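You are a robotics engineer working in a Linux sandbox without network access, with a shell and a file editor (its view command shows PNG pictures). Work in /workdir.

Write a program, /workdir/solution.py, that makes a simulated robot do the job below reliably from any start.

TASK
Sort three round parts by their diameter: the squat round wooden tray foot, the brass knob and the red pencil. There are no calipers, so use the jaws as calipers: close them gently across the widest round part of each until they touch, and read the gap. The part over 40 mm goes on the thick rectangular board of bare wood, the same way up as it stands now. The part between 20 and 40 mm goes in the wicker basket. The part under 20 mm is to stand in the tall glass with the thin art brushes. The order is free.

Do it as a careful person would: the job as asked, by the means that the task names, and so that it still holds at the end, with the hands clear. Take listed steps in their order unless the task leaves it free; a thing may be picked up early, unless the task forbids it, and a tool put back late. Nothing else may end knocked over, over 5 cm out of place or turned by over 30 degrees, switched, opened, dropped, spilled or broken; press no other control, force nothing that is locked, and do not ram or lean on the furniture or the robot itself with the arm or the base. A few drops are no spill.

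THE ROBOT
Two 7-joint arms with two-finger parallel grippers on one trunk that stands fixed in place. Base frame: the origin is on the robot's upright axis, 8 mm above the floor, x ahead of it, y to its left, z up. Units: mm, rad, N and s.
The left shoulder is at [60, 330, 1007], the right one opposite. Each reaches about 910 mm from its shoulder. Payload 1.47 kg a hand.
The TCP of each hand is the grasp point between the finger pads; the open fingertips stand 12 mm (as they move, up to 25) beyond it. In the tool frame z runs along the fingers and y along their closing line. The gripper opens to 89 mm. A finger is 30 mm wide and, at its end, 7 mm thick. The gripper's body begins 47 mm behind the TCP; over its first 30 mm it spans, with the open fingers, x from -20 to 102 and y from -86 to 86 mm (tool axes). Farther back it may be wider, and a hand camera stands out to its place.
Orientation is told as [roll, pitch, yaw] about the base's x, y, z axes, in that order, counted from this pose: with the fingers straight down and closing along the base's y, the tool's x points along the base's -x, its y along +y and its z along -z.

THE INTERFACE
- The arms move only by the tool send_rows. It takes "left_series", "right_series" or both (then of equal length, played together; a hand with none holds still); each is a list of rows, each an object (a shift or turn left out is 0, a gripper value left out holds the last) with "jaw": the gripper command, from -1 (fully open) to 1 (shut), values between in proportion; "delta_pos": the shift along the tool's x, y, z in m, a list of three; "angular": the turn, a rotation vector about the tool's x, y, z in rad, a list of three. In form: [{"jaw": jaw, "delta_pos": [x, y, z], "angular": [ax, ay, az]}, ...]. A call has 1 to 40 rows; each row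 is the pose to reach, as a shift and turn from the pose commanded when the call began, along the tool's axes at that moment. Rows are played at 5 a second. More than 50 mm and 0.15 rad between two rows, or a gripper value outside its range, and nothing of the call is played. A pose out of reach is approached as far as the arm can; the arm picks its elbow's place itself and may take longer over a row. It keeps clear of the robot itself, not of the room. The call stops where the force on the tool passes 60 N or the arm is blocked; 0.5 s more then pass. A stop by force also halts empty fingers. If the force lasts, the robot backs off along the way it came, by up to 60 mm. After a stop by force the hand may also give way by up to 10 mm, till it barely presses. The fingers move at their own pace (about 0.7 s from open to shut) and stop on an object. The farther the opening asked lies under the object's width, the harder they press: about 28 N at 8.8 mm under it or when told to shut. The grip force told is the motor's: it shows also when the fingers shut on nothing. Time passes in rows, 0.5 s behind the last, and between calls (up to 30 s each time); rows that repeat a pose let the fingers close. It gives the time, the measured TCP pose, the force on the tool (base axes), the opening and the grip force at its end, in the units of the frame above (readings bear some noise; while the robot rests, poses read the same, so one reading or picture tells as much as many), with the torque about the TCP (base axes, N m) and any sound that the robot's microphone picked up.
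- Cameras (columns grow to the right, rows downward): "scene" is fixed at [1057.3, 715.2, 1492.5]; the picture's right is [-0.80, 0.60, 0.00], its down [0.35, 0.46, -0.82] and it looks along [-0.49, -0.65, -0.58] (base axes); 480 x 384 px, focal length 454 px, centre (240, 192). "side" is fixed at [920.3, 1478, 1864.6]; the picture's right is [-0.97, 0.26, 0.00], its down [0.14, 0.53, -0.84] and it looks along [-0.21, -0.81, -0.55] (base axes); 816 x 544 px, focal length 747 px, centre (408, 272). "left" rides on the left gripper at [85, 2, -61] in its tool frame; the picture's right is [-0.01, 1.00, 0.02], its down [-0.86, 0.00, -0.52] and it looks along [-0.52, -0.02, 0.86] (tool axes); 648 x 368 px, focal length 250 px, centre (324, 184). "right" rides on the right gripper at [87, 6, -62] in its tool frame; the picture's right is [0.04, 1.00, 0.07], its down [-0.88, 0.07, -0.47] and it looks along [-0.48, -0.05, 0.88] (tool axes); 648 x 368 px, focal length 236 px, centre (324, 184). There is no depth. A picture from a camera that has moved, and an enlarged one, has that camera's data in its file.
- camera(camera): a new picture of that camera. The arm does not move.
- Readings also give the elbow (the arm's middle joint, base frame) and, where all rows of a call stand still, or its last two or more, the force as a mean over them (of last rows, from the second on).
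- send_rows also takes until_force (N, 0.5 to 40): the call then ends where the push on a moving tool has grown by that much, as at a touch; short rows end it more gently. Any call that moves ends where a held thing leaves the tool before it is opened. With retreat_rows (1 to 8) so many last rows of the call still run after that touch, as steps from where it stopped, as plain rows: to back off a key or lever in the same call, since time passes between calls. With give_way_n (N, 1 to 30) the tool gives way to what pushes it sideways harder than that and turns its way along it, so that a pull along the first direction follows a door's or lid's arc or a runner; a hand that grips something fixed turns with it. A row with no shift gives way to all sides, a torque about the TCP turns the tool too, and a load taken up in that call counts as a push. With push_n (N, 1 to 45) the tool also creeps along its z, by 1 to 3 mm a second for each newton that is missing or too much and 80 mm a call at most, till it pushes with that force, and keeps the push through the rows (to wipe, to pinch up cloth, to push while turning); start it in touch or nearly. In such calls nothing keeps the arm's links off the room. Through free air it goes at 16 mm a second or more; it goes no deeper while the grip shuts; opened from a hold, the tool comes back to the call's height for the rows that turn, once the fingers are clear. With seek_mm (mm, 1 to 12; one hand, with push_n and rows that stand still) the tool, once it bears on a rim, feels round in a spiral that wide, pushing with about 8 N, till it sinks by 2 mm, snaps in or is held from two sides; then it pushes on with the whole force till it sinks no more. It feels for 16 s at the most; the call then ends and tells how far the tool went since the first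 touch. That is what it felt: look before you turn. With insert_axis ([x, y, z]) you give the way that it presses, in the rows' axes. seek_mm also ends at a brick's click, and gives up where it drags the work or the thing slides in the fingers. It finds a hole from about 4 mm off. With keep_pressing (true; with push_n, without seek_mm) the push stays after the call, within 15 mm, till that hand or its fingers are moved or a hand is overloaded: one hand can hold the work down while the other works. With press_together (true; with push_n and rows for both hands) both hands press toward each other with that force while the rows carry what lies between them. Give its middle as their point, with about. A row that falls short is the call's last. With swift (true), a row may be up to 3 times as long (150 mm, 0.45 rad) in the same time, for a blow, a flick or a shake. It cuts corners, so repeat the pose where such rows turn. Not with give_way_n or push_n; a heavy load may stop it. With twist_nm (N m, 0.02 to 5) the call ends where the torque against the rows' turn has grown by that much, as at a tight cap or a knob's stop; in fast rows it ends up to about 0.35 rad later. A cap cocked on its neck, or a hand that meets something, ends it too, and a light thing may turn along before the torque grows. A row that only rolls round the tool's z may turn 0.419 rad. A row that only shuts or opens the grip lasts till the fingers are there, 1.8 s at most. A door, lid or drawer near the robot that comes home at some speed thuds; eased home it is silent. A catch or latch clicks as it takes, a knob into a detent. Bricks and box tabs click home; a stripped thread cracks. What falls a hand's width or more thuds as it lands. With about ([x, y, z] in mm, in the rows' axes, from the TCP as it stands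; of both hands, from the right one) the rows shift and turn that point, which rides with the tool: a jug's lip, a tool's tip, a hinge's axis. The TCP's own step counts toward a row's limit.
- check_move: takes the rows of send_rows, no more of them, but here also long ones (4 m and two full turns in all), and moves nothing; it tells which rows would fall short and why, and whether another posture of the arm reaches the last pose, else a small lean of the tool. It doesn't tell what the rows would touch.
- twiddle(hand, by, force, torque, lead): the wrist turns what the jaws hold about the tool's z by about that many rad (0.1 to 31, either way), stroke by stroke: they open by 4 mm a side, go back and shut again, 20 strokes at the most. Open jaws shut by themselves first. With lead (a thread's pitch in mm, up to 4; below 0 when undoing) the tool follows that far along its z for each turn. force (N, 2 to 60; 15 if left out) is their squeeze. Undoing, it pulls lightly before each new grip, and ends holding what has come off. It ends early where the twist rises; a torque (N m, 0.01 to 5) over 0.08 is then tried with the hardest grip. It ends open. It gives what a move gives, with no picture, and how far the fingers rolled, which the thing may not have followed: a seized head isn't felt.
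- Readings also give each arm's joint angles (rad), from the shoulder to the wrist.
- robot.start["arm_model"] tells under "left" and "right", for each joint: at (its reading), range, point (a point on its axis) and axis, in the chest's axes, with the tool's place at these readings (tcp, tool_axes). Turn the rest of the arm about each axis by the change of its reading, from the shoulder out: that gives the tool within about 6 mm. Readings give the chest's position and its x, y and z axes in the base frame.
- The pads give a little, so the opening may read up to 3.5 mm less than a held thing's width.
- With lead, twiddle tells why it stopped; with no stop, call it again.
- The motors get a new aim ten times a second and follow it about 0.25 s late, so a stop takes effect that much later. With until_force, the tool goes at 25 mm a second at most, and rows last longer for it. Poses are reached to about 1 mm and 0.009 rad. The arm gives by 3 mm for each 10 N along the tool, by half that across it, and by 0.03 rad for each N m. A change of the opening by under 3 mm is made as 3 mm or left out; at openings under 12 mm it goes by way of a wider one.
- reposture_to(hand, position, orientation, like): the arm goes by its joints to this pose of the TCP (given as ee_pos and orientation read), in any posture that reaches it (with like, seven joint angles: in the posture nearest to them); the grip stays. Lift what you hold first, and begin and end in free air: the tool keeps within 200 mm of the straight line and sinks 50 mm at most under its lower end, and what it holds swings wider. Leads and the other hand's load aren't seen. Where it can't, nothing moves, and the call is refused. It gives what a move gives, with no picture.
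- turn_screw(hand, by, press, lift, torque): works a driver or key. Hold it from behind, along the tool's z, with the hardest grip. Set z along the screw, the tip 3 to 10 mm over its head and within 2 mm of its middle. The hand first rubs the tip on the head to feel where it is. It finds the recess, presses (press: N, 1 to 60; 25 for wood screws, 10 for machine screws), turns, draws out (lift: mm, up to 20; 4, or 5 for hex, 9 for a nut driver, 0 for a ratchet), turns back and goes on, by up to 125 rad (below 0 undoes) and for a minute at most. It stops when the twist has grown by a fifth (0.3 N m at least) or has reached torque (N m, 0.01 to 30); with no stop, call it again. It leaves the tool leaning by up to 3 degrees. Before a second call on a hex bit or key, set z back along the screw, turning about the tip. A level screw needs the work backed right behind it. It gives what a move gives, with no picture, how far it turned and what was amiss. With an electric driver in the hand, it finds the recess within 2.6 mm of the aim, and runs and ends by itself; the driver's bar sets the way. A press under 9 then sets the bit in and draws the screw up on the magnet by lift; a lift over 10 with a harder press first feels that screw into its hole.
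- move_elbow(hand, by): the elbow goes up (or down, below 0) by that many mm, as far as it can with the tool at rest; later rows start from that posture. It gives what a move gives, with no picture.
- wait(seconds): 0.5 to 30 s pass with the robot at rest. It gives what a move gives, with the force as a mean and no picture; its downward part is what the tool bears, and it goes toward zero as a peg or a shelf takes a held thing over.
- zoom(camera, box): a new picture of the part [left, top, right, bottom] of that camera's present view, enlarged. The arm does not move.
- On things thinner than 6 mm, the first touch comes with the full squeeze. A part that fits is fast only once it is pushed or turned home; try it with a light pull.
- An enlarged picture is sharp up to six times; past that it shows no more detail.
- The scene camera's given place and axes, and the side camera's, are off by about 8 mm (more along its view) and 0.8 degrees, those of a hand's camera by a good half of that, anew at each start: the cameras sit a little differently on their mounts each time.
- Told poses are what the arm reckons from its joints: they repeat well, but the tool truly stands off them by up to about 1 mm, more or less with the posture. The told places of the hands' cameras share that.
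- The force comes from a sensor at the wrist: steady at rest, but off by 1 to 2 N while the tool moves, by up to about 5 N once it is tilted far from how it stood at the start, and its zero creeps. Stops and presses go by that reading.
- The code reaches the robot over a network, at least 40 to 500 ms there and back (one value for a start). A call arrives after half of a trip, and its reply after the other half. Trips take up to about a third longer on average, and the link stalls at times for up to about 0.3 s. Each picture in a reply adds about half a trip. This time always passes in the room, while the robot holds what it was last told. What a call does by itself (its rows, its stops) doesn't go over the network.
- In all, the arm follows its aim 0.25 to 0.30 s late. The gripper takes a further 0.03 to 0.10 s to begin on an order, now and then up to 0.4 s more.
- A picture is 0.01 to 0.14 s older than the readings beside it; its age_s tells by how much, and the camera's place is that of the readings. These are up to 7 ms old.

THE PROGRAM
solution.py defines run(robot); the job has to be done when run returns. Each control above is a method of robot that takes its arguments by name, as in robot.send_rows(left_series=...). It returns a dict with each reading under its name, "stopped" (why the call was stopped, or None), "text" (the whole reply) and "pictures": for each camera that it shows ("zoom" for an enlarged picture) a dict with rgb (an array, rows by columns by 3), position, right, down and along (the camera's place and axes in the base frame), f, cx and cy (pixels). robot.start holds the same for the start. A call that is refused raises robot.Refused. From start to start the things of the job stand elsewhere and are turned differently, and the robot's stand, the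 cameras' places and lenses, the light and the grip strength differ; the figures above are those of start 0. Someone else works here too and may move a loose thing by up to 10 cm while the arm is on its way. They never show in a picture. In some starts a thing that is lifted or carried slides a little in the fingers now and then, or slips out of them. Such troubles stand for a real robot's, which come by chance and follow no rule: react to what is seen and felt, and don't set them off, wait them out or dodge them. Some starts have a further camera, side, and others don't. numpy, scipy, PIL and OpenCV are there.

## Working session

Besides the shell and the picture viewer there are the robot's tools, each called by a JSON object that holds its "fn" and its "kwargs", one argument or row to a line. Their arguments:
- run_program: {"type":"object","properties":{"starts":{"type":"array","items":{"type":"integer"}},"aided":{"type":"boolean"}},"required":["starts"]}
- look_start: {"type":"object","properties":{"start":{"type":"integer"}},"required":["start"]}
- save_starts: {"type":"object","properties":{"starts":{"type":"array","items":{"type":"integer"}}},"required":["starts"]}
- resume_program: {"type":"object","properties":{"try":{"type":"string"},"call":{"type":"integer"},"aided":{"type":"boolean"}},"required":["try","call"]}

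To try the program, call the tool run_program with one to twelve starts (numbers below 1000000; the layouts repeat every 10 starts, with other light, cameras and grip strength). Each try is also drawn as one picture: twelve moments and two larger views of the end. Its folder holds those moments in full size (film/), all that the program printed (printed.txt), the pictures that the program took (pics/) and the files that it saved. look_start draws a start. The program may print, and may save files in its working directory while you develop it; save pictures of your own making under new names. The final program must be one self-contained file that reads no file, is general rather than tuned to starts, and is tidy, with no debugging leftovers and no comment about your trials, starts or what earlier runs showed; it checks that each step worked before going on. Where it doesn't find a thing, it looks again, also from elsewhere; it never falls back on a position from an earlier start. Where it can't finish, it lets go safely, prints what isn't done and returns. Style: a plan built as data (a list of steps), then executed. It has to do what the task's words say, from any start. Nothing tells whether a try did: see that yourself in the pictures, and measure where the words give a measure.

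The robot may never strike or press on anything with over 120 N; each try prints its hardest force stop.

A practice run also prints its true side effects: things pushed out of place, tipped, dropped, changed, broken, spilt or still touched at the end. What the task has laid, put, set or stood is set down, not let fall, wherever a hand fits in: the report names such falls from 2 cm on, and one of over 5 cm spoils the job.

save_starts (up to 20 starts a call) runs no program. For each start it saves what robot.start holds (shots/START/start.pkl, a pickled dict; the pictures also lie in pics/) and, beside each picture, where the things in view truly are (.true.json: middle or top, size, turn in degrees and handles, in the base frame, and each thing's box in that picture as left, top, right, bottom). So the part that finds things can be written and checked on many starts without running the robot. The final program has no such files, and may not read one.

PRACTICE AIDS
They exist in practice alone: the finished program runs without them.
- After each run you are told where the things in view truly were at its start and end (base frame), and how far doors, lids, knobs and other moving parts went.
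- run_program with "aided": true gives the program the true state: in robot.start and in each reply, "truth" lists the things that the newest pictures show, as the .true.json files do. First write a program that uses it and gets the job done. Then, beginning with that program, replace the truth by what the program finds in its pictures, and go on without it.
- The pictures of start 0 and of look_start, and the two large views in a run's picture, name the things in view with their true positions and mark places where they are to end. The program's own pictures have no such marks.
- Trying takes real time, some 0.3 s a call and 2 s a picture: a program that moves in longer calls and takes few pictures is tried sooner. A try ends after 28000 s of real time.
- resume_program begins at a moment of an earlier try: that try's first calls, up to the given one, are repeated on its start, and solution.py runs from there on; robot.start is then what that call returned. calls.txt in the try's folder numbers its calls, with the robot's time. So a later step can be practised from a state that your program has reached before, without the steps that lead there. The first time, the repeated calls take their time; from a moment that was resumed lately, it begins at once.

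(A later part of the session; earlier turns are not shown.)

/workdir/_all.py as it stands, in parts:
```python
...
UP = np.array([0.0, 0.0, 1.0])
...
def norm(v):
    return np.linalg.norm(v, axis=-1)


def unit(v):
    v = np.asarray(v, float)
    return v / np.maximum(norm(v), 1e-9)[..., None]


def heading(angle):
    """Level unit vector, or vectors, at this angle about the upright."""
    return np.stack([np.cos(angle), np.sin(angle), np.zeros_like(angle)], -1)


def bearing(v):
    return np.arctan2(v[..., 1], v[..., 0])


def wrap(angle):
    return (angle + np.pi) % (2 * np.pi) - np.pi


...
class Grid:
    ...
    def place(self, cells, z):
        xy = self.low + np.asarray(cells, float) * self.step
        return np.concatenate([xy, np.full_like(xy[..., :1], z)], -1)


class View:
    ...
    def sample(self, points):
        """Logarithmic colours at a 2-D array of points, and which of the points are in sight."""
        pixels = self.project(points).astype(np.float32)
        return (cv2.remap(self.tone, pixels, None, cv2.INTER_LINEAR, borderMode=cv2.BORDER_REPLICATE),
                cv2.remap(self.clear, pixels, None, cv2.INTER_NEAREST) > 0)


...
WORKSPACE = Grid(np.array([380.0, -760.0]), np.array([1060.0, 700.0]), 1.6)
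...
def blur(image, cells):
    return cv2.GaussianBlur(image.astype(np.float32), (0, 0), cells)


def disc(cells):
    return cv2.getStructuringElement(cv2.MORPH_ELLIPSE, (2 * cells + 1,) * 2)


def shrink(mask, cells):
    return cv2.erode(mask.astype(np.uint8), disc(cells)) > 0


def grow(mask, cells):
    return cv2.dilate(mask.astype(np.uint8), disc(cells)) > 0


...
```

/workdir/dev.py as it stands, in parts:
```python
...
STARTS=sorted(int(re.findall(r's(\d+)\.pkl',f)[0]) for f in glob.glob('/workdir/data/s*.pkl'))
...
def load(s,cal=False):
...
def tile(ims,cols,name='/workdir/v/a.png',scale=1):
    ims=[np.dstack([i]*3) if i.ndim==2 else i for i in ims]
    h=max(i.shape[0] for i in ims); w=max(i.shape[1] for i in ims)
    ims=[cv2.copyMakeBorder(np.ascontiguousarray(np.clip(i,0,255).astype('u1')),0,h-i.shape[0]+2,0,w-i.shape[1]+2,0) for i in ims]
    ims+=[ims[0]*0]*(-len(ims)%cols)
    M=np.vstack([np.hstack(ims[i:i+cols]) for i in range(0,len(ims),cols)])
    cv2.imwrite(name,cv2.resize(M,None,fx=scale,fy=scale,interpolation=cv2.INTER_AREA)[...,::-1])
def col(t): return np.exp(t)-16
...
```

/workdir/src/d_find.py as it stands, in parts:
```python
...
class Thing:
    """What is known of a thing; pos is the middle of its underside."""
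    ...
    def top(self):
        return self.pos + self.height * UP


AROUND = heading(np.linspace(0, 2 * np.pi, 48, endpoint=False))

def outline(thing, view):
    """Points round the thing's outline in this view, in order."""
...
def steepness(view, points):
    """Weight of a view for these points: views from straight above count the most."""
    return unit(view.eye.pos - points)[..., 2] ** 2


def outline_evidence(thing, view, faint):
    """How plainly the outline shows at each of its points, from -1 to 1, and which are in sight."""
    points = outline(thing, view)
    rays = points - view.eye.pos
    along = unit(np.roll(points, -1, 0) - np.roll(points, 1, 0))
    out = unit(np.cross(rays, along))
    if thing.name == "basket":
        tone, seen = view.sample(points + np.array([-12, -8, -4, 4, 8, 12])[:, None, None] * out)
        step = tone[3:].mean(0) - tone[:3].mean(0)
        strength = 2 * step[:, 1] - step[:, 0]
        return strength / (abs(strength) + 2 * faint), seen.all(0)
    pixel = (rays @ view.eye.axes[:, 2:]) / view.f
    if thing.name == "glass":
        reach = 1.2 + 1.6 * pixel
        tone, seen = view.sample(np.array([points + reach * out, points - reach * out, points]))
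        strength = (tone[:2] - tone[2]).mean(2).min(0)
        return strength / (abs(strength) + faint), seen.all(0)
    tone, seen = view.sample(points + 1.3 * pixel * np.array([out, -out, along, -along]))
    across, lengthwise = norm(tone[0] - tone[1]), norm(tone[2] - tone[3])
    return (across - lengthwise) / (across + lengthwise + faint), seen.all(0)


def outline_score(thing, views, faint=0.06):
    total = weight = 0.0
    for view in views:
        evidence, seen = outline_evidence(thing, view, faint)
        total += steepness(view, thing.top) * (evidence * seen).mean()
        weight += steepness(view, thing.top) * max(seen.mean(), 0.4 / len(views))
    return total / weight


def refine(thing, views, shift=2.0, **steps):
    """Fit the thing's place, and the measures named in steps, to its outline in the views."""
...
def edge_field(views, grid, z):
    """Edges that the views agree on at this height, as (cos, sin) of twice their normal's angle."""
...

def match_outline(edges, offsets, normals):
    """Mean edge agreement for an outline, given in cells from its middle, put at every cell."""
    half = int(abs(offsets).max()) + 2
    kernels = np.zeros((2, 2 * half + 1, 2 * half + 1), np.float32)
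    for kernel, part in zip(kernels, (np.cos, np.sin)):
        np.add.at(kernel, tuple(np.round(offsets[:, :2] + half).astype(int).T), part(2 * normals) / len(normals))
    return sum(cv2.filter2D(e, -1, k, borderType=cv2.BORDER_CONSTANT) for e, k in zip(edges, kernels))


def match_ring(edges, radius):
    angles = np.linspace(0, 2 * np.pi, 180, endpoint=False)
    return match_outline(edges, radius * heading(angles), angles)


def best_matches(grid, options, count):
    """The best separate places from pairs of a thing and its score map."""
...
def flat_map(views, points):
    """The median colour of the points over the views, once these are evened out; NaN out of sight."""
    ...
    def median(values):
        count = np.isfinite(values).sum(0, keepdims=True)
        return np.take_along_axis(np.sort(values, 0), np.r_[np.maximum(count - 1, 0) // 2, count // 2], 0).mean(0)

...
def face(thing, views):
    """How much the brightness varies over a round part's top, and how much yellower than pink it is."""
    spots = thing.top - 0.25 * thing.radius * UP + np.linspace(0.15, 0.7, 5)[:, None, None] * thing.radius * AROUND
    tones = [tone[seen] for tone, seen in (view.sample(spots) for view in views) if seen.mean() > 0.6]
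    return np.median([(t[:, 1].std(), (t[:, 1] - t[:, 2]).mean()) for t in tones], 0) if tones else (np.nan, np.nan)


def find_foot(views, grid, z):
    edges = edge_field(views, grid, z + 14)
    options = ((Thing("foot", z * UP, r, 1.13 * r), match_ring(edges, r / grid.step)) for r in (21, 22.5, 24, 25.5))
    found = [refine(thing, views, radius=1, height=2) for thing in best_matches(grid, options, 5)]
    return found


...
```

```bash
cd /workdir; python3 - <<'E'
s=open('src/d_find.py').read()
a=s.index('def find_foot')
s=s[:a]+'''def plainest(things, least):
    """The thing with the best score, if that is good enough."""
    return max((thing for thing in things if thing.score > least), key=lambda thing: thing.score, default=None)


def find_foot(views, grid, z):
    edges = edge_field(views, grid, z + 14)
    options = ((Thing("foot", z * UP, r, 1.13 * r), match_ring(edges, r / grid.step)) for r in (21, 22.5, 24, 25.5))
    found = (refine(thing, views, radius=1, height=2) for thing in best_matches(grid, options, 4))
    return plainest((t for t in found if 19 < t.radius < 28 and face(t, views)[0] < 0.14), 0.35)


def find_knob(views, grid, z):
    edges = edge_field(views, grid, z + 20)
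    options = ((Thing("knob", z * UP, r, 27), match_ring(edges, r / grid.step)) for r in (13, 14.5, 16, 17.5))
    found = (refine(thing, views, radius=1, height=2) for thing in best_matches(grid, options, 5))
    return plainest((t for t in found if 11 < t.radius < 20 and (face(t, views) > (0.1, 0.22)).all()), 0.3)


def find_board(views, grid, z):
    grid = replace(grid, step=3.0)
    edges = np.array([blur(e, 0.8) for e in edge_field(views, grid, z + 18)])

    def option(yaw, scale):
        thing = Thing("board", z * UP, 60 * scale, 18, 200 * scale, yaw)
        edge = outline(thing, None)
        along = np.roll(edge, -1, 0) - edge
        return thing, match_outline(edges, (edge + along / 2) / grid.step, 2 * bearing(along) + np.pi)

    def wooden(thing):
        tone = flat_map(views, np.linspace(thing.top, outline(thing, None), 12)[5:-1])
        tone = tone[np.isfinite(tone[..., 0])]
        return len(tone) > 0 and np.median(tone[:, 0]) > np.log(100) and np.median(tone[:, 0] - tone[:, 2]) > 0.12

    options = itertools.starmap(option, itertools.product(np.radians(np.arange(0, 180, 3)), (0.93, 1, 1.07)))
    found = (refine(t, views, radius=2, length=4, yaw=0.02, height=2) for t in best_matches(grid, options, 3) if wooden(t))
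    return plainest((t for t in found if 10 < t.height < 30), 0.4)


def find_glass(views, grid, z):
    grid = replace(grid, step=2.0)

    def options():
        for height in range(128, 181, 4):
            edges = edge_field(views, grid, z + height)
            for radius in (0.195 * height, 0.208 * height, 0.22 * height):
                yield Thing("glass", z * UP, radius, height), match_ring(edges, radius / grid.step)

    found = (refine(thing, views, 1.0, radius=1, height=2) for thing in best_matches(grid, options(), 4))
    return plainest((t for t in found if 0.17 < t.radius / t.height < 0.25), 0.15)


def find_basket(views, grid, z):
    """A wide ring that is dark brown inside and lighter outside."""
    grid = replace(grid, step=4.0)

    def options():
        for height in (70, 82, 94):
            slopes, count = 0.0, 0
            for view in views:
                tone, seen = view.sample(grid.points(z + height))
                light = blur(2 * tone[..., 1] - tone[..., 0], 1.5)
                slope = np.array(np.gradient(light))
                slopes, count = slopes + seen * slope / (np.hypot(*slope) + 0.05), count + seen
            slopes = (slopes / np.maximum(count, 0.4 * len(views))).astype(np.float32)
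            for radius in range(115, 181, 5):
                yield Thing("basket", z * UP, radius, height), match_ring(slopes, radius / grid.step, 1)

    return plainest((refine(thing, views, 4, radius=4, height=6) for thing in best_matches(grid, options(), 2)), 0.5)


def redness(tone):
    return np.nan_to_num(tone[..., 0] - tone[..., 1]).astype(np.float32)


def trace_pencil(rough, views):
    """Follow the red shaft to its ends; the pencil's axis runs from the ferrule to the point."""
    along, across = np.arange(-150.0, 150), np.arange(-10, 10.1, 0.5)
    centre, yaw = rough.pos + rough.radius * UP, rough.yaw
    for _ in range(3):
        axis, side = heading(yaw), heading(yaw + np.pi / 2)
        tone = flat_map(views, centre + along[:, None, None] * axis + across[:, None] * side)
        red = redness(tone)
        red = np.maximum(red - np.maximum(red[:, :4].mean(1), red[:, -4:].mean(1))[:, None], 0)
        profile = ndimage.uniform_filter1d(red, 7).max(1)
        gain = np.r_[0, np.cumsum(profile - 0.45 * np.median(profile[110:190]))]
        last = np.argmax(gain - np.minimum.accumulate(gain))
        first = np.argmin(gain[:last + 1])
        if not 108 < last - first < 170:
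            return replace(rough, score=0)
        weights = red[first:last] ** 2 + 1e-9
        slope, offset = np.polyfit(along[first:last], weights @ across / weights.sum(1), 1, w=profile[first:last])
        middle = along[first:last].mean()
        centre, yaw = centre + middle * axis + (offset + slope * middle) * side, yaw + slope
    warmth = np.pad(np.nan_to_num(tone[:, 18:23, 0] - tone[:, 18:23, 2], nan=0.25).mean(1), 10, "edge")
    if warmth[first + 2:first + 7].mean() > warmth[last + 13:last + 18].mean():
        yaw += np.pi
    length = (last - first) / (1 - FERRULE_SHARE - POINT_SHARE)
    centre = centre - heading(yaw) * length * (FERRULE_SHARE - POINT_SHARE) / 2
    return replace(rough, pos=centre - rough.radius * UP, yaw=wrap(yaw), length=length,
                   score=np.percentile(profile[first:last], 25))


def find_pencil(views, grid, z):
    ridges = np.minimum(cv2.morphologyEx(redness(flat_map(views, grid.points(z + 5))), cv2.MORPH_TOPHAT, disc(5)), 0.35)
    offsets = np.dstack(np.mgrid[-40:41, -40:41]) * grid.step

    def option(yaw):
        along, across = abs(offsets @ heading(yaw)[:2]), abs(offsets @ heading(yaw + np.pi / 2)[:2])
        core, flanks = (along < 58) & (across < 2.5), (along < 58) & (abs(across - 9) < 2)
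        return Thing("pencil", z * UP, 4, 8, yaw=yaw), cv2.filter2D(ridges, -1, core / core.sum() - flanks / flanks.sum())

    roughs = best_matches(grid, map(option, np.radians(np.arange(0, 180, 3))), 5)
    return plainest((trace_pencil(rough, views) for rough in roughs if rough.score > 0.08), 0.15)


def find_brushes(views, glass):
    """Points along the brushes: the plainest lines that rise from the glass's floor and lean on its rim."""
    angle, lean, skew = (a.ravel() for a in np.meshgrid(np.radians(np.arange(0, 360, 4)), np.arange(0.08, 0.37, 0.04),
                                                        np.arange(-0.16, 0.17, 0.04)))
    rest = glass.top + (glass.radius - 5) * heading(angle)
    slant = UP + lean[:, None] * heading(angle) + skew[:, None] * heading(angle + np.pi / 2)
    points = rest[:, None] + slant[:, None] * (np.linspace(-0.3, 0.5, 20) * glass.height)[:, None]
    total, count = 0.0, 0
    for view in views:
        side = 6.5 * unit(np.cross(rest - view.eye.pos, slant))[:, None]
        (middle, seen), (left, _), (right, _) = (view.sample(points + by) for by in (0, side, -side))
        contrast = np.sqrt(np.maximum(((middle - left) * (middle - right)).sum(2), 0))
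        total, count = total + (seen * contrast / (contrast + 0.25)).sum(1), count + seen.sum(1)
    scores, lines = total / np.maximum(count, 20), []
    least = 0.7 * scores.max()
    while scores.max() > least:
        best = scores.argmax()
        lines.append(rest[best] + np.outer(np.linspace(-0.9, 0.6, 46) * glass.height, slant[best]))
        scores[abs(wrap(angle - angle[best])) < 0.4] = 0
    return np.reshape(lines, (-1, 3))


def map_bench(views, grid, z):
    """The bench top's outline, and the middles of the cells on it that are not bare."""
    tone = flat_map(views, grid.points(z))
    rough = norm(np.dstack(np.gradient(blur(tone, 0.7), axis=(0, 1))))
    labels, _ = ndimage.label(shrink(rough < 0.05, 2))
    bare = grow(labels == 1 + np.bincount(labels.ravel(), minlength=2)[1:].argmax(), 4)
    hull = cv2.convexHull(np.argwhere(bare).astype(np.int32))[:, 0]
    inside = cv2.fillConvexPoly(np.zeros(bare.shape, np.uint8), hull[:, ::-1].copy(), 1)
    return grid.place(hull, z), grid.place(np.argwhere(grow(shrink(shrink(inside, 5) & ~bare, 3), 3)), z)


FINDERS = {"foot": find_foot, "knob": find_knob, "pencil": find_pencil,
           "board": find_board, "basket": find_basket, "glass": find_glass}


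'''
s=s.replace('''def match_outline(edges, offsets, normals):
    """Mean edge agreement for an outline, given in cells from its middle, put at every cell."""''','''def match_outline(edges, offsets, angles):
    """Mean agreement of a (cos, sin) field with the angles along an outline, put at every cell."""''').replace("part(2 * normals) / len(normals)","part(angles) / len(angles)")
s=s.replace("def match_ring(edges, radius):","def match_ring(edges, radius, order=2):").replace("heading(angles), angles)","heading(angles), order * angles)")
s=s.replace("AROUND = heading","FERRULE_SHARE, POINT_SHARE = 0.142, 0.078  # of a pencil's length, at either end of its red shaft\nAROUND = heading")
s=s.replace("if tones else (np.nan, np.nan)","if tones else np.full(2, np.nan)")
s=s.replace('''    total = weight = 0.0
    for view in views:
        evidence, seen = outline_evidence(thing, view, faint)
        total += steepness(view, thing.top) * (evidence * seen).mean()
        weight += steepness(view, thing.top) * max(seen.mean(), 0.4 / len(views))
    return total / weight
''','''    """Mean evidence over the part of the outline in sight; less where little of it is."""
    evidence, seen = np.array([outline_evidence(thing, view, faint) for view in views]).swapaxes(0, 1)
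    weights = np.array([steepness(view, thing.top) for view in views])
    return weights @ (evidence * seen).mean(1) / max(weights @ seen.mean(1), 0.35 * weights.sum())
''')
s=s.replace('''    tone, seen = view.sample(points + 1.3 * pixel * np.array([out, -out, along, -along]))
    across, lengthwise = norm(tone[0] - tone[1]), norm(tone[2] - tone[3])
''','''    tone, seen = view.sample(points + 1.3 * pixel * np.array([out, -out, 3 * out, -3 * out, along, -along]))
    step = tone[0] - tone[1]
    across = np.maximum(1.5 * norm(step) - 0.5 * ((tone[2] - tone[3]) * unit(step)).sum(1), 0)
    lengthwise = norm(tone[4] - tone[5])
''')
open('src/d_find.py','w').write(s)
E
cat > t4.py <<'E'
from dev import *
SS=[int(a) for a in sys.argv[2:]] or STARTS
for name in sys.argv[1].split(','):
  R=[]
  for s in SS:
    V,T=load(s,1); t0=time.time(); V=V[2:]; tr=T[name]
    t=FINDERS[name](V,WORKSPACE,T['zest']); c=np.array(tr['centre'])
    if t is None or norm(t.pos[:2]-c[:2])>6: print(name,s,'BAD',t,c); continue
    dy=wrap(t.yaw-np.radians(tr['yaw'])); dy=wrap(2*dy)/2 if name=='board' else dy
    R.append([*(t.pos-c)[:2],t.radius-tr['size'][1]/2,t.top[2]-tr['foot_top_z'][1],t.length and t.length-tr['size'][0],t.length and np.degrees(dy),t.score,time.time()-t0])
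  print(name,'dx dy dr dtop dlen dyaw score time\n',np.min(R,0),'\n',np.mean(R,0),'\n',np.max(R,0))
E
cat > t5.py <<'E'
from dev import *
ims=[]
for s in STARTS:
    V,T=load(s,1); V=V[2:]; g=replace(WORKSPACE,step=3.)
    hull,cl=map_bench(V,g,T['zest'])
    im=np.nan_to_num(col(flat_map(V,g.points(T['zest'])))).clip(0,255).astype('u1')
    ij=np.round((cl[:,:2]-g.low)/3).astype(int); im[ij[:,0],ij[:,1],2]=255
    cv2.polylines(im,[np.round((hull[:,:2]-g.low)/3).astype('i4')[:,::-1].copy()],True,(0,255,0)); ims.append(im[::-1,::-1])
    c=np.array(T['glass']['centre']); gl=refine(Thing('glass',np.r_[c[:2],T['z']],T['glass']['size'][1]/2,T['glass']['size'][2]-2),V,1,radius=1,height=2)
    B=find_brushes(V,gl).reshape(-1,46,3)-gl.pos
    o=np.argsort(bearing(B[:,23])); 
    if s<12 or len(B)!=4: print(s,np.degrees(bearing(B[o,23])).round(),np.sort([np.degrees(bearing(np.array(b['centre'])-c)) for b in T['brush']]).round(),'bottom',(B[o,0]*unit(B[o,23]*[1,1,0])).sum(1).round(),'tip',norm(B[o,-1,:2]).round())
tile(ims,4,scale=.8)
E
(python3 t4.py foot,knob,basket,pencil > o1; python3 t5.py >>o1) & python3 t4.py glass,board >o2; wait; cat o1 o2
```

```text
foot dx dy dr dtop dlen dyaw score time
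 [-4.17 -1.15 -3.86 -2.32  0.    0.    0.44  0.6 ] 
 [-1.13  0.78 -1.52  0.69  0.    0.    0.57  0.66] 
 [ 0.69  3.73 -0.3   2.58  0.    0.    0.68  0.82]
knob dx dy dr dtop dlen dyaw score time
 [-2.5  -1.51 -1.61 -3.14  0.    0.    0.51  0.64] 
 [-0.1   0.11  0.54  0.23  0.    0.    0.56  0.7 ] 
 [1.42 2.48 1.72 2.37 0.   0.   0.65 0.75]
basket dx dy dr dtop dlen dyaw score time
 [ -0.84  -1.57   5.2  -12.24   0.     0.     0.75   0.45] 
 [ 0.87  0.39  7.49 -7.18  0.    0.    0.81  0.51] 
 [ 3.08  2.53  9.58 -2.89  0.    0.    0.86  0.59]
pencil dx dy dr dtop dlen dyaw score time
 [-2.29 -2.52  0.   -0.33 -3.49 -0.54  0.34  1.22] 
 [ 0.12  0.19  0.06  0.8   0.23 -0.01  0.47  1.34] 
 [2.64 4.21 0.5  2.48 2.9  0.62 0.67 1.44]
0 [-88. -58. -36. -12.  20.  48.] [-90. -57. -11.  25.] bottom [10. 14.  4. 14. 15.  2.] tip [35. 31. 38. 31. 32. 44.]
1 [-162. -138. -116.  -84.   76.  104.  134.  164.] [-167. -119.  -84.  162.] bottom [17. -0. 11.  6.  0. -6. 17. -5.] tip [35. 47. 39. 43. 47. 50. 35. 51.]
2 [-52. -20.   0.  38.  70.] [-51. -18.  31.  65.] bottom [17. 17.  8. 17. 13.] tip [36. 36. 46. 36. 41.]
3 [-62. -24.   4.  25.  56.  88.] [-25.   8.  54.  90.] bottom [16. 15. 15. 18. -6. 11.] tip [34. 33. 33. 36. 48. 38.]
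4 [-156. -124. -104.  -78.  -52.  136.] [-161. -129.  -82.  -47.] bottom [16. 11.  5. 16.  5. 16.] tip [34. 37. 40. 33. 41. 34.]
5 [-164. -136.  -88.] [-169. -137.  -87.  -53.] bottom [15. 10. 15.] tip [33. 36. 33.]
6 [-76. -48. -10.  24.] [-80. -49.   0.  37.] bottom [16. 17. 16. 10.] tip [34. 35. 35. 38.]
7 [-145.  108.  146.  176.] [-153.   90.  122.  170.] bottom [18. 16. -4. 11.] tip [37. 34. 49. 38.]
8 [-153.   92.  120.  142.  164.] [-157.   88.  121.  168.] bottom [20. 11. 17. 11. 18.] tip [39. 40. 36. 40. 37.]
9 [-106.  -64.  -32.  114.] [-144. -111.  -62.  -28.] bottom [17.  5. 12. 17.] tip [36. 43. 40. 36.]
10 [-94. -58. -44.  -6.  24.] [-90. -57. -11.  25.] bottom [ 9. 14. 12. 14.  5.] tip [35. 31. 37. 31. 38.]
11 [-152. -114.  -84.  104.  163.  175.] [-167. -119.  -84.  162.] bottom [17. 17. -5. -0. 19. 18.] tip [36. 35. 51. 46. 38. 37.]
12 [-44. -14.   8.  38.  70.] [-51. -18.  31.  65.] bottom [11. 17.  6. 17. 13.] tip [39. 36. 44. 36. 41.]
14 [-162. -128. -104.  -78.  -52.] [-161. -129.  -82.  -47.] bottom [16. 16. -6. 10. 11.] tip [33. 33. 47. 37. 37.]
17 [108. 140. 170.] [-153.   90.  122.  170.] bottom [-1. -3. 10.] tip [45. 50. 38.]
18 [-157.   72.  104.  141.  170.] [-157.   88.  121.  168.] bottom [20. 14. 17. 18. 17.] tip [39. 43. 36. 38. 36.]
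19 [-144. -106.  -64.  -32.  122.] [-144. -111.  -62.  -28.] bottom [12. 17. -1. 12.  5.] tip [40. 36. 47. 40. 43.]
20 [-92. -58. -44. -10.  26.] [-90. -57. -11.  25.] bottom [14.  9. 12. 14.  6.] tip [31. 35. 37. 32. 40.]
22 [-52. -18.   4.  34.  58.] [-51. -18.  31.  65.] bottom [16. 17.  6. -1. 11.] tip [36. 36. 44. 47. 40.]
28 [-170.   73.  104.  139.  149.] [-157.   88.  121.  168.] bottom [ 6. 20. 17. 20. 20.] tip [44. 39. 36. 39. 39.]
glass dx dy dr dtop dlen dyaw score time
 [-1.53 -0.7  -0.62 -3.23  0.    0.    0.31  2.55] 
 [-0.14  0.35 -0.27 -1.5   0.    0.    0.47  2.67] 
 [ 0.83  1.75  0.04 -0.3   0.    0.    0.65  2.89]
board dx dy dr dtop dlen dyaw score time
 [-4.25 -0.79 -0.94 -2.71 -2.27  0.08  0.6   3.95] 
 [-1.21  0.49  0.12 -0.37 -0.57  0.45  0.68  4.5 ] 
 [0.41 1.85 1.41 1.74 1.44 0.8  0.76 5.54]
```

View /workdir/v/a.png

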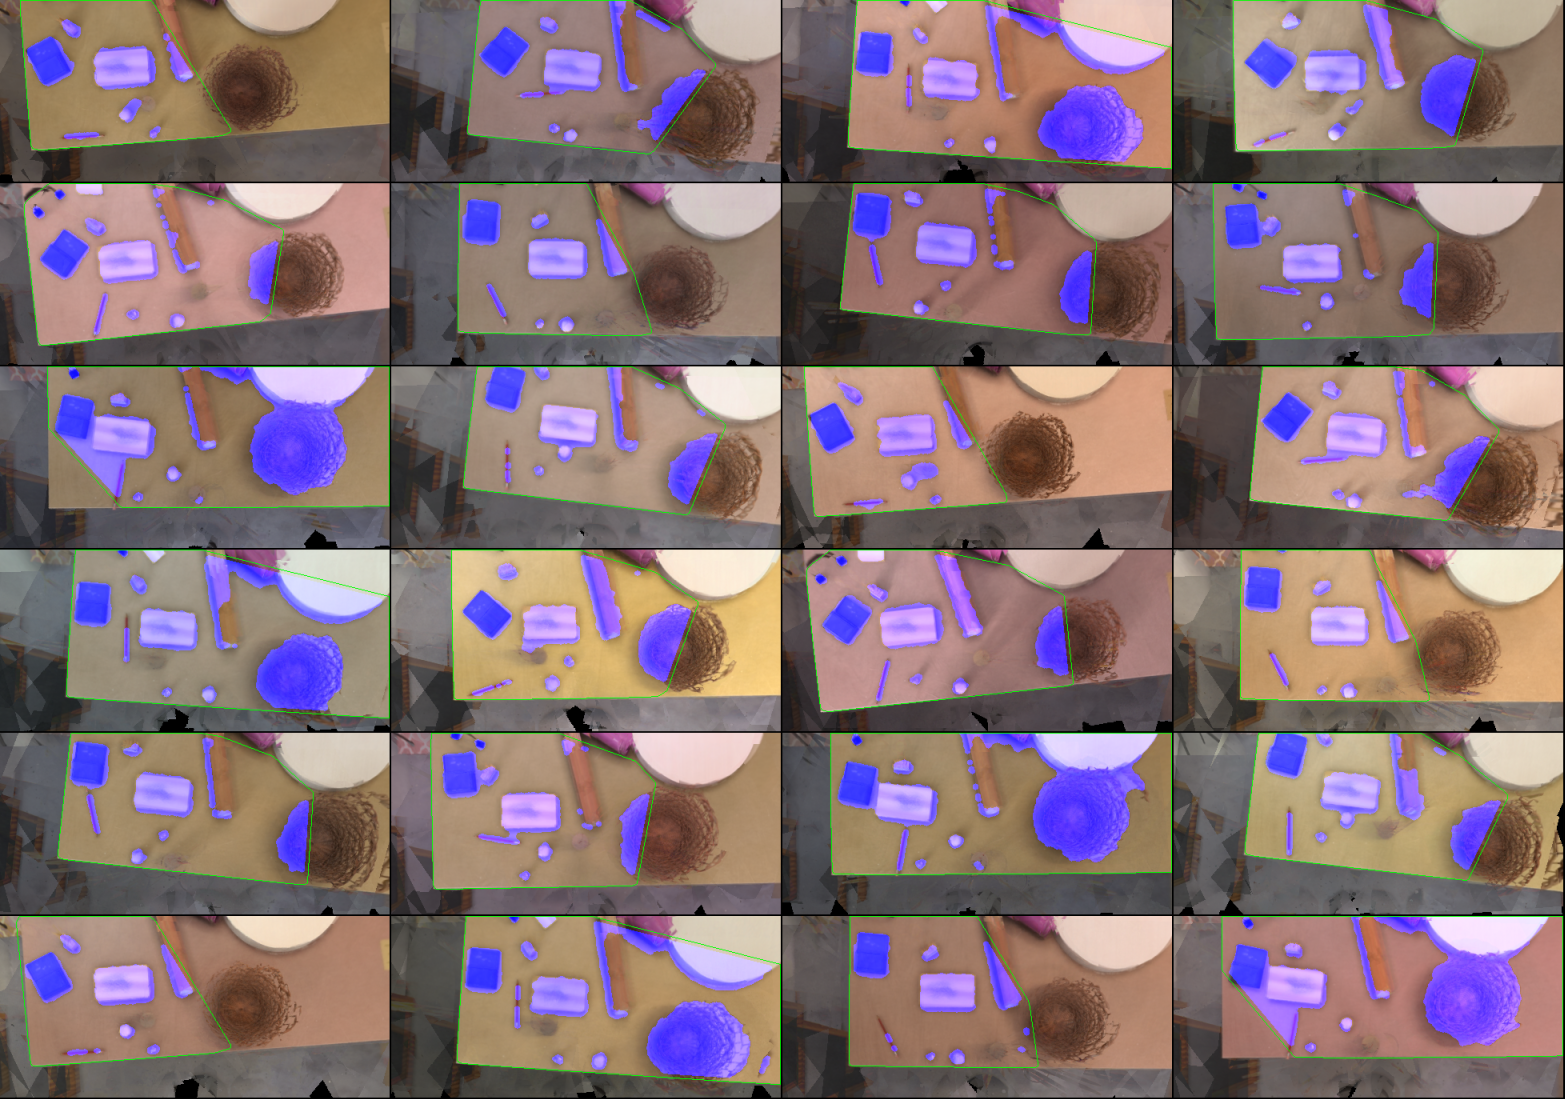

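```bash
cd /workdir; python3 - <<'E'
s=open('src/d_find.py').read()
a=s.index('def find_brushes'); b=s.index('FINDERS =')
s=s[:a]+'''def find_brushes(views, glass):
    """Points along the brushes: the lines leaning on the glass's rim that look dark in nearly all views."""
    angles, leans = np.radians(np.arange(0, 360, 5)), np.array([0.06, 0.1, 0.14, 0.2])
    rest = glass.top + (glass.radius - 7) * heading(angles)
    slant = UP + leans[:, None, None] * heading(angles)
    points = (rest + slant * np.linspace(-0.35, 0.15, 16)[:, None, None, None] * glass.height).reshape(16, -1, 3)
    total, weight = 0.0, 1e-6
    for view in views:
        tone, seen = view.sample(points)
        if seen.mean() > 0.9:
            green = tone[..., 1]
            dark = np.clip((np.percentile(green, 75) - green - 0.1) / 0.4, 0, 1).mean(0)
            total, weight = total + steepness(view, glass.top) * np.log(dark + 0.1), weight + steepness(view, glass.top)
    scores = (np.exp(total / weight) - np.full(points.shape[1], 0.1)).reshape(len(leans), -1)
    taken = scores.max(0) > 0.5 * scores.max()
    slant = slant[scores[:, taken].sum(1).argmax(), taken]
    return (rest[taken] + slant * np.linspace(-0.9, 0.6, 31)[:, None, None] * glass.height).reshape(-1, 3)


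def map_bench(views, grid, z):
    """The bench top's outline, and the cells on it whose colour departs from the top's smooth shading."""
    tone = blur(flat_map(views, grid.points(z + 10)), 0.7)
    smooth = shrink(norm(np.dstack(np.gradient(tone, axis=(0, 1)))) < 0.05, 2)
    tint = np.nan_to_num(tone) @ np.array([[1, -1, 0], [0, 1, -1], [0.06, 0.06, 0.06]]).T
    x, y = np.indices(smooth.shape) / max(smooth.shape)
    terms = np.dstack([x ** 0, x, y, x * x, x * y, y * y])
    labels, _ = ndimage.label(smooth)
    bare = labels == 1 + np.bincount(labels.ravel(), minlength=2)[1:].argmax()
    for count in (1, 3, 3, 6, 6):
        shading = terms[..., :count] @ np.linalg.lstsq(terms[bare][:, :count], tint[bare], rcond=None)[0]
        departure = norm(tint - shading)
        bare = smooth & (departure < max(0.045, np.median(departure[bare])))
    hull = cv2.convexHull(np.argwhere(grow(shrink(bare, 8), 11)).astype(np.int32))[:, 0]
    inside = cv2.fillConvexPoly(np.zeros(bare.shape, np.uint8), hull[:, ::-1].copy(), 1)
    return grid.place(hull, z), grid.place(np.argwhere(grow(shrink(shrink(inside, 2) & ~bare, 7), 4)), z)


'''+s[b:]
open('src/d_find.py','w').write(s)
s=open('t5.py').read()
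a=s.index('    B=find'); b=s.index('tile(')
s=s[:a]+'''    B=find_brushes(V,gl).reshape(31,-1,3)-gl.pos
    tb=np.array([np.array(b['centre'])-c for b in T['brush']]); m=bearing(tb.mean(0))
    an=np.degrees(wrap(bearing(B[20])-m)); st=['.']*72
    for a in an: st[int((a+180)//5)%72]='#'
    for a in np.degrees(wrap(bearing(tb)-m)): i=int((a+180)//5); st[i]='O' if st[i]=='#' else 'x'
    print('%2d'%s,''.join(st),norm(B[-1,:,:2]).max().round())
'''+s[b:].replace('.8','.6')
open('t5.py','w').write(s)
E
python3 t5.py
```

```text
 0 .......................#O##..##O########O######O###..................... 28.0
 1 .......................##O##.##O###...###O#####O######.................. 35.0
 2 ......................##O##.###O##...###O######O##...................... 40.0
 3 ......................##O##.###O##.....#O##.###O#....................... 30.0
 4 .....................###O######O##......O######O##...................... 36.0
 5 .......................#O##...#O#......##O#####O#....................... 33.0
 6 .......................##O#..##O###...##O#######O....................... 34.0
 7 .......................#O###.##O##....##O#######O##..................... 37.0
 8 .......................#O##...#O###...##O######O##...................... 40.0
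 9 .....................###O######O##.....#O######O##...................... 39.0
10 ......................##O##..##O##..####O######O###..................... 31.0
11 .......................##O##.##O###....##O#####O####.................... 39.0
12 ......................##O##..##O##....##O######O##...................... 35.0
13 .....................###O######O##....##O######O##...................... 37.0
14 ...................#####O######O##.....#O######O##...................... 33.0
15 ......................##O##..##O##.....##O#####O##...................... 36.0
16 .......................##O#..##O##....##O#######O#...................... 31.0
17 .......................#O##..##O##....##O#######O###.................... 37.0
18 ........................O##..##O###.....O######O##...................... 36.0
19 .....................###O######O##.....#O######O###..................... 39.0
20 .......................#O######O##..####O######O##...................... 31.0
22 ......................##O######O###.####O######O#....................... 36.0
25 .......................#O##...#O##.....##O#####O##...................... 33.0
28 ........................O##..##O###....#O######O##...................... 40.0
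```

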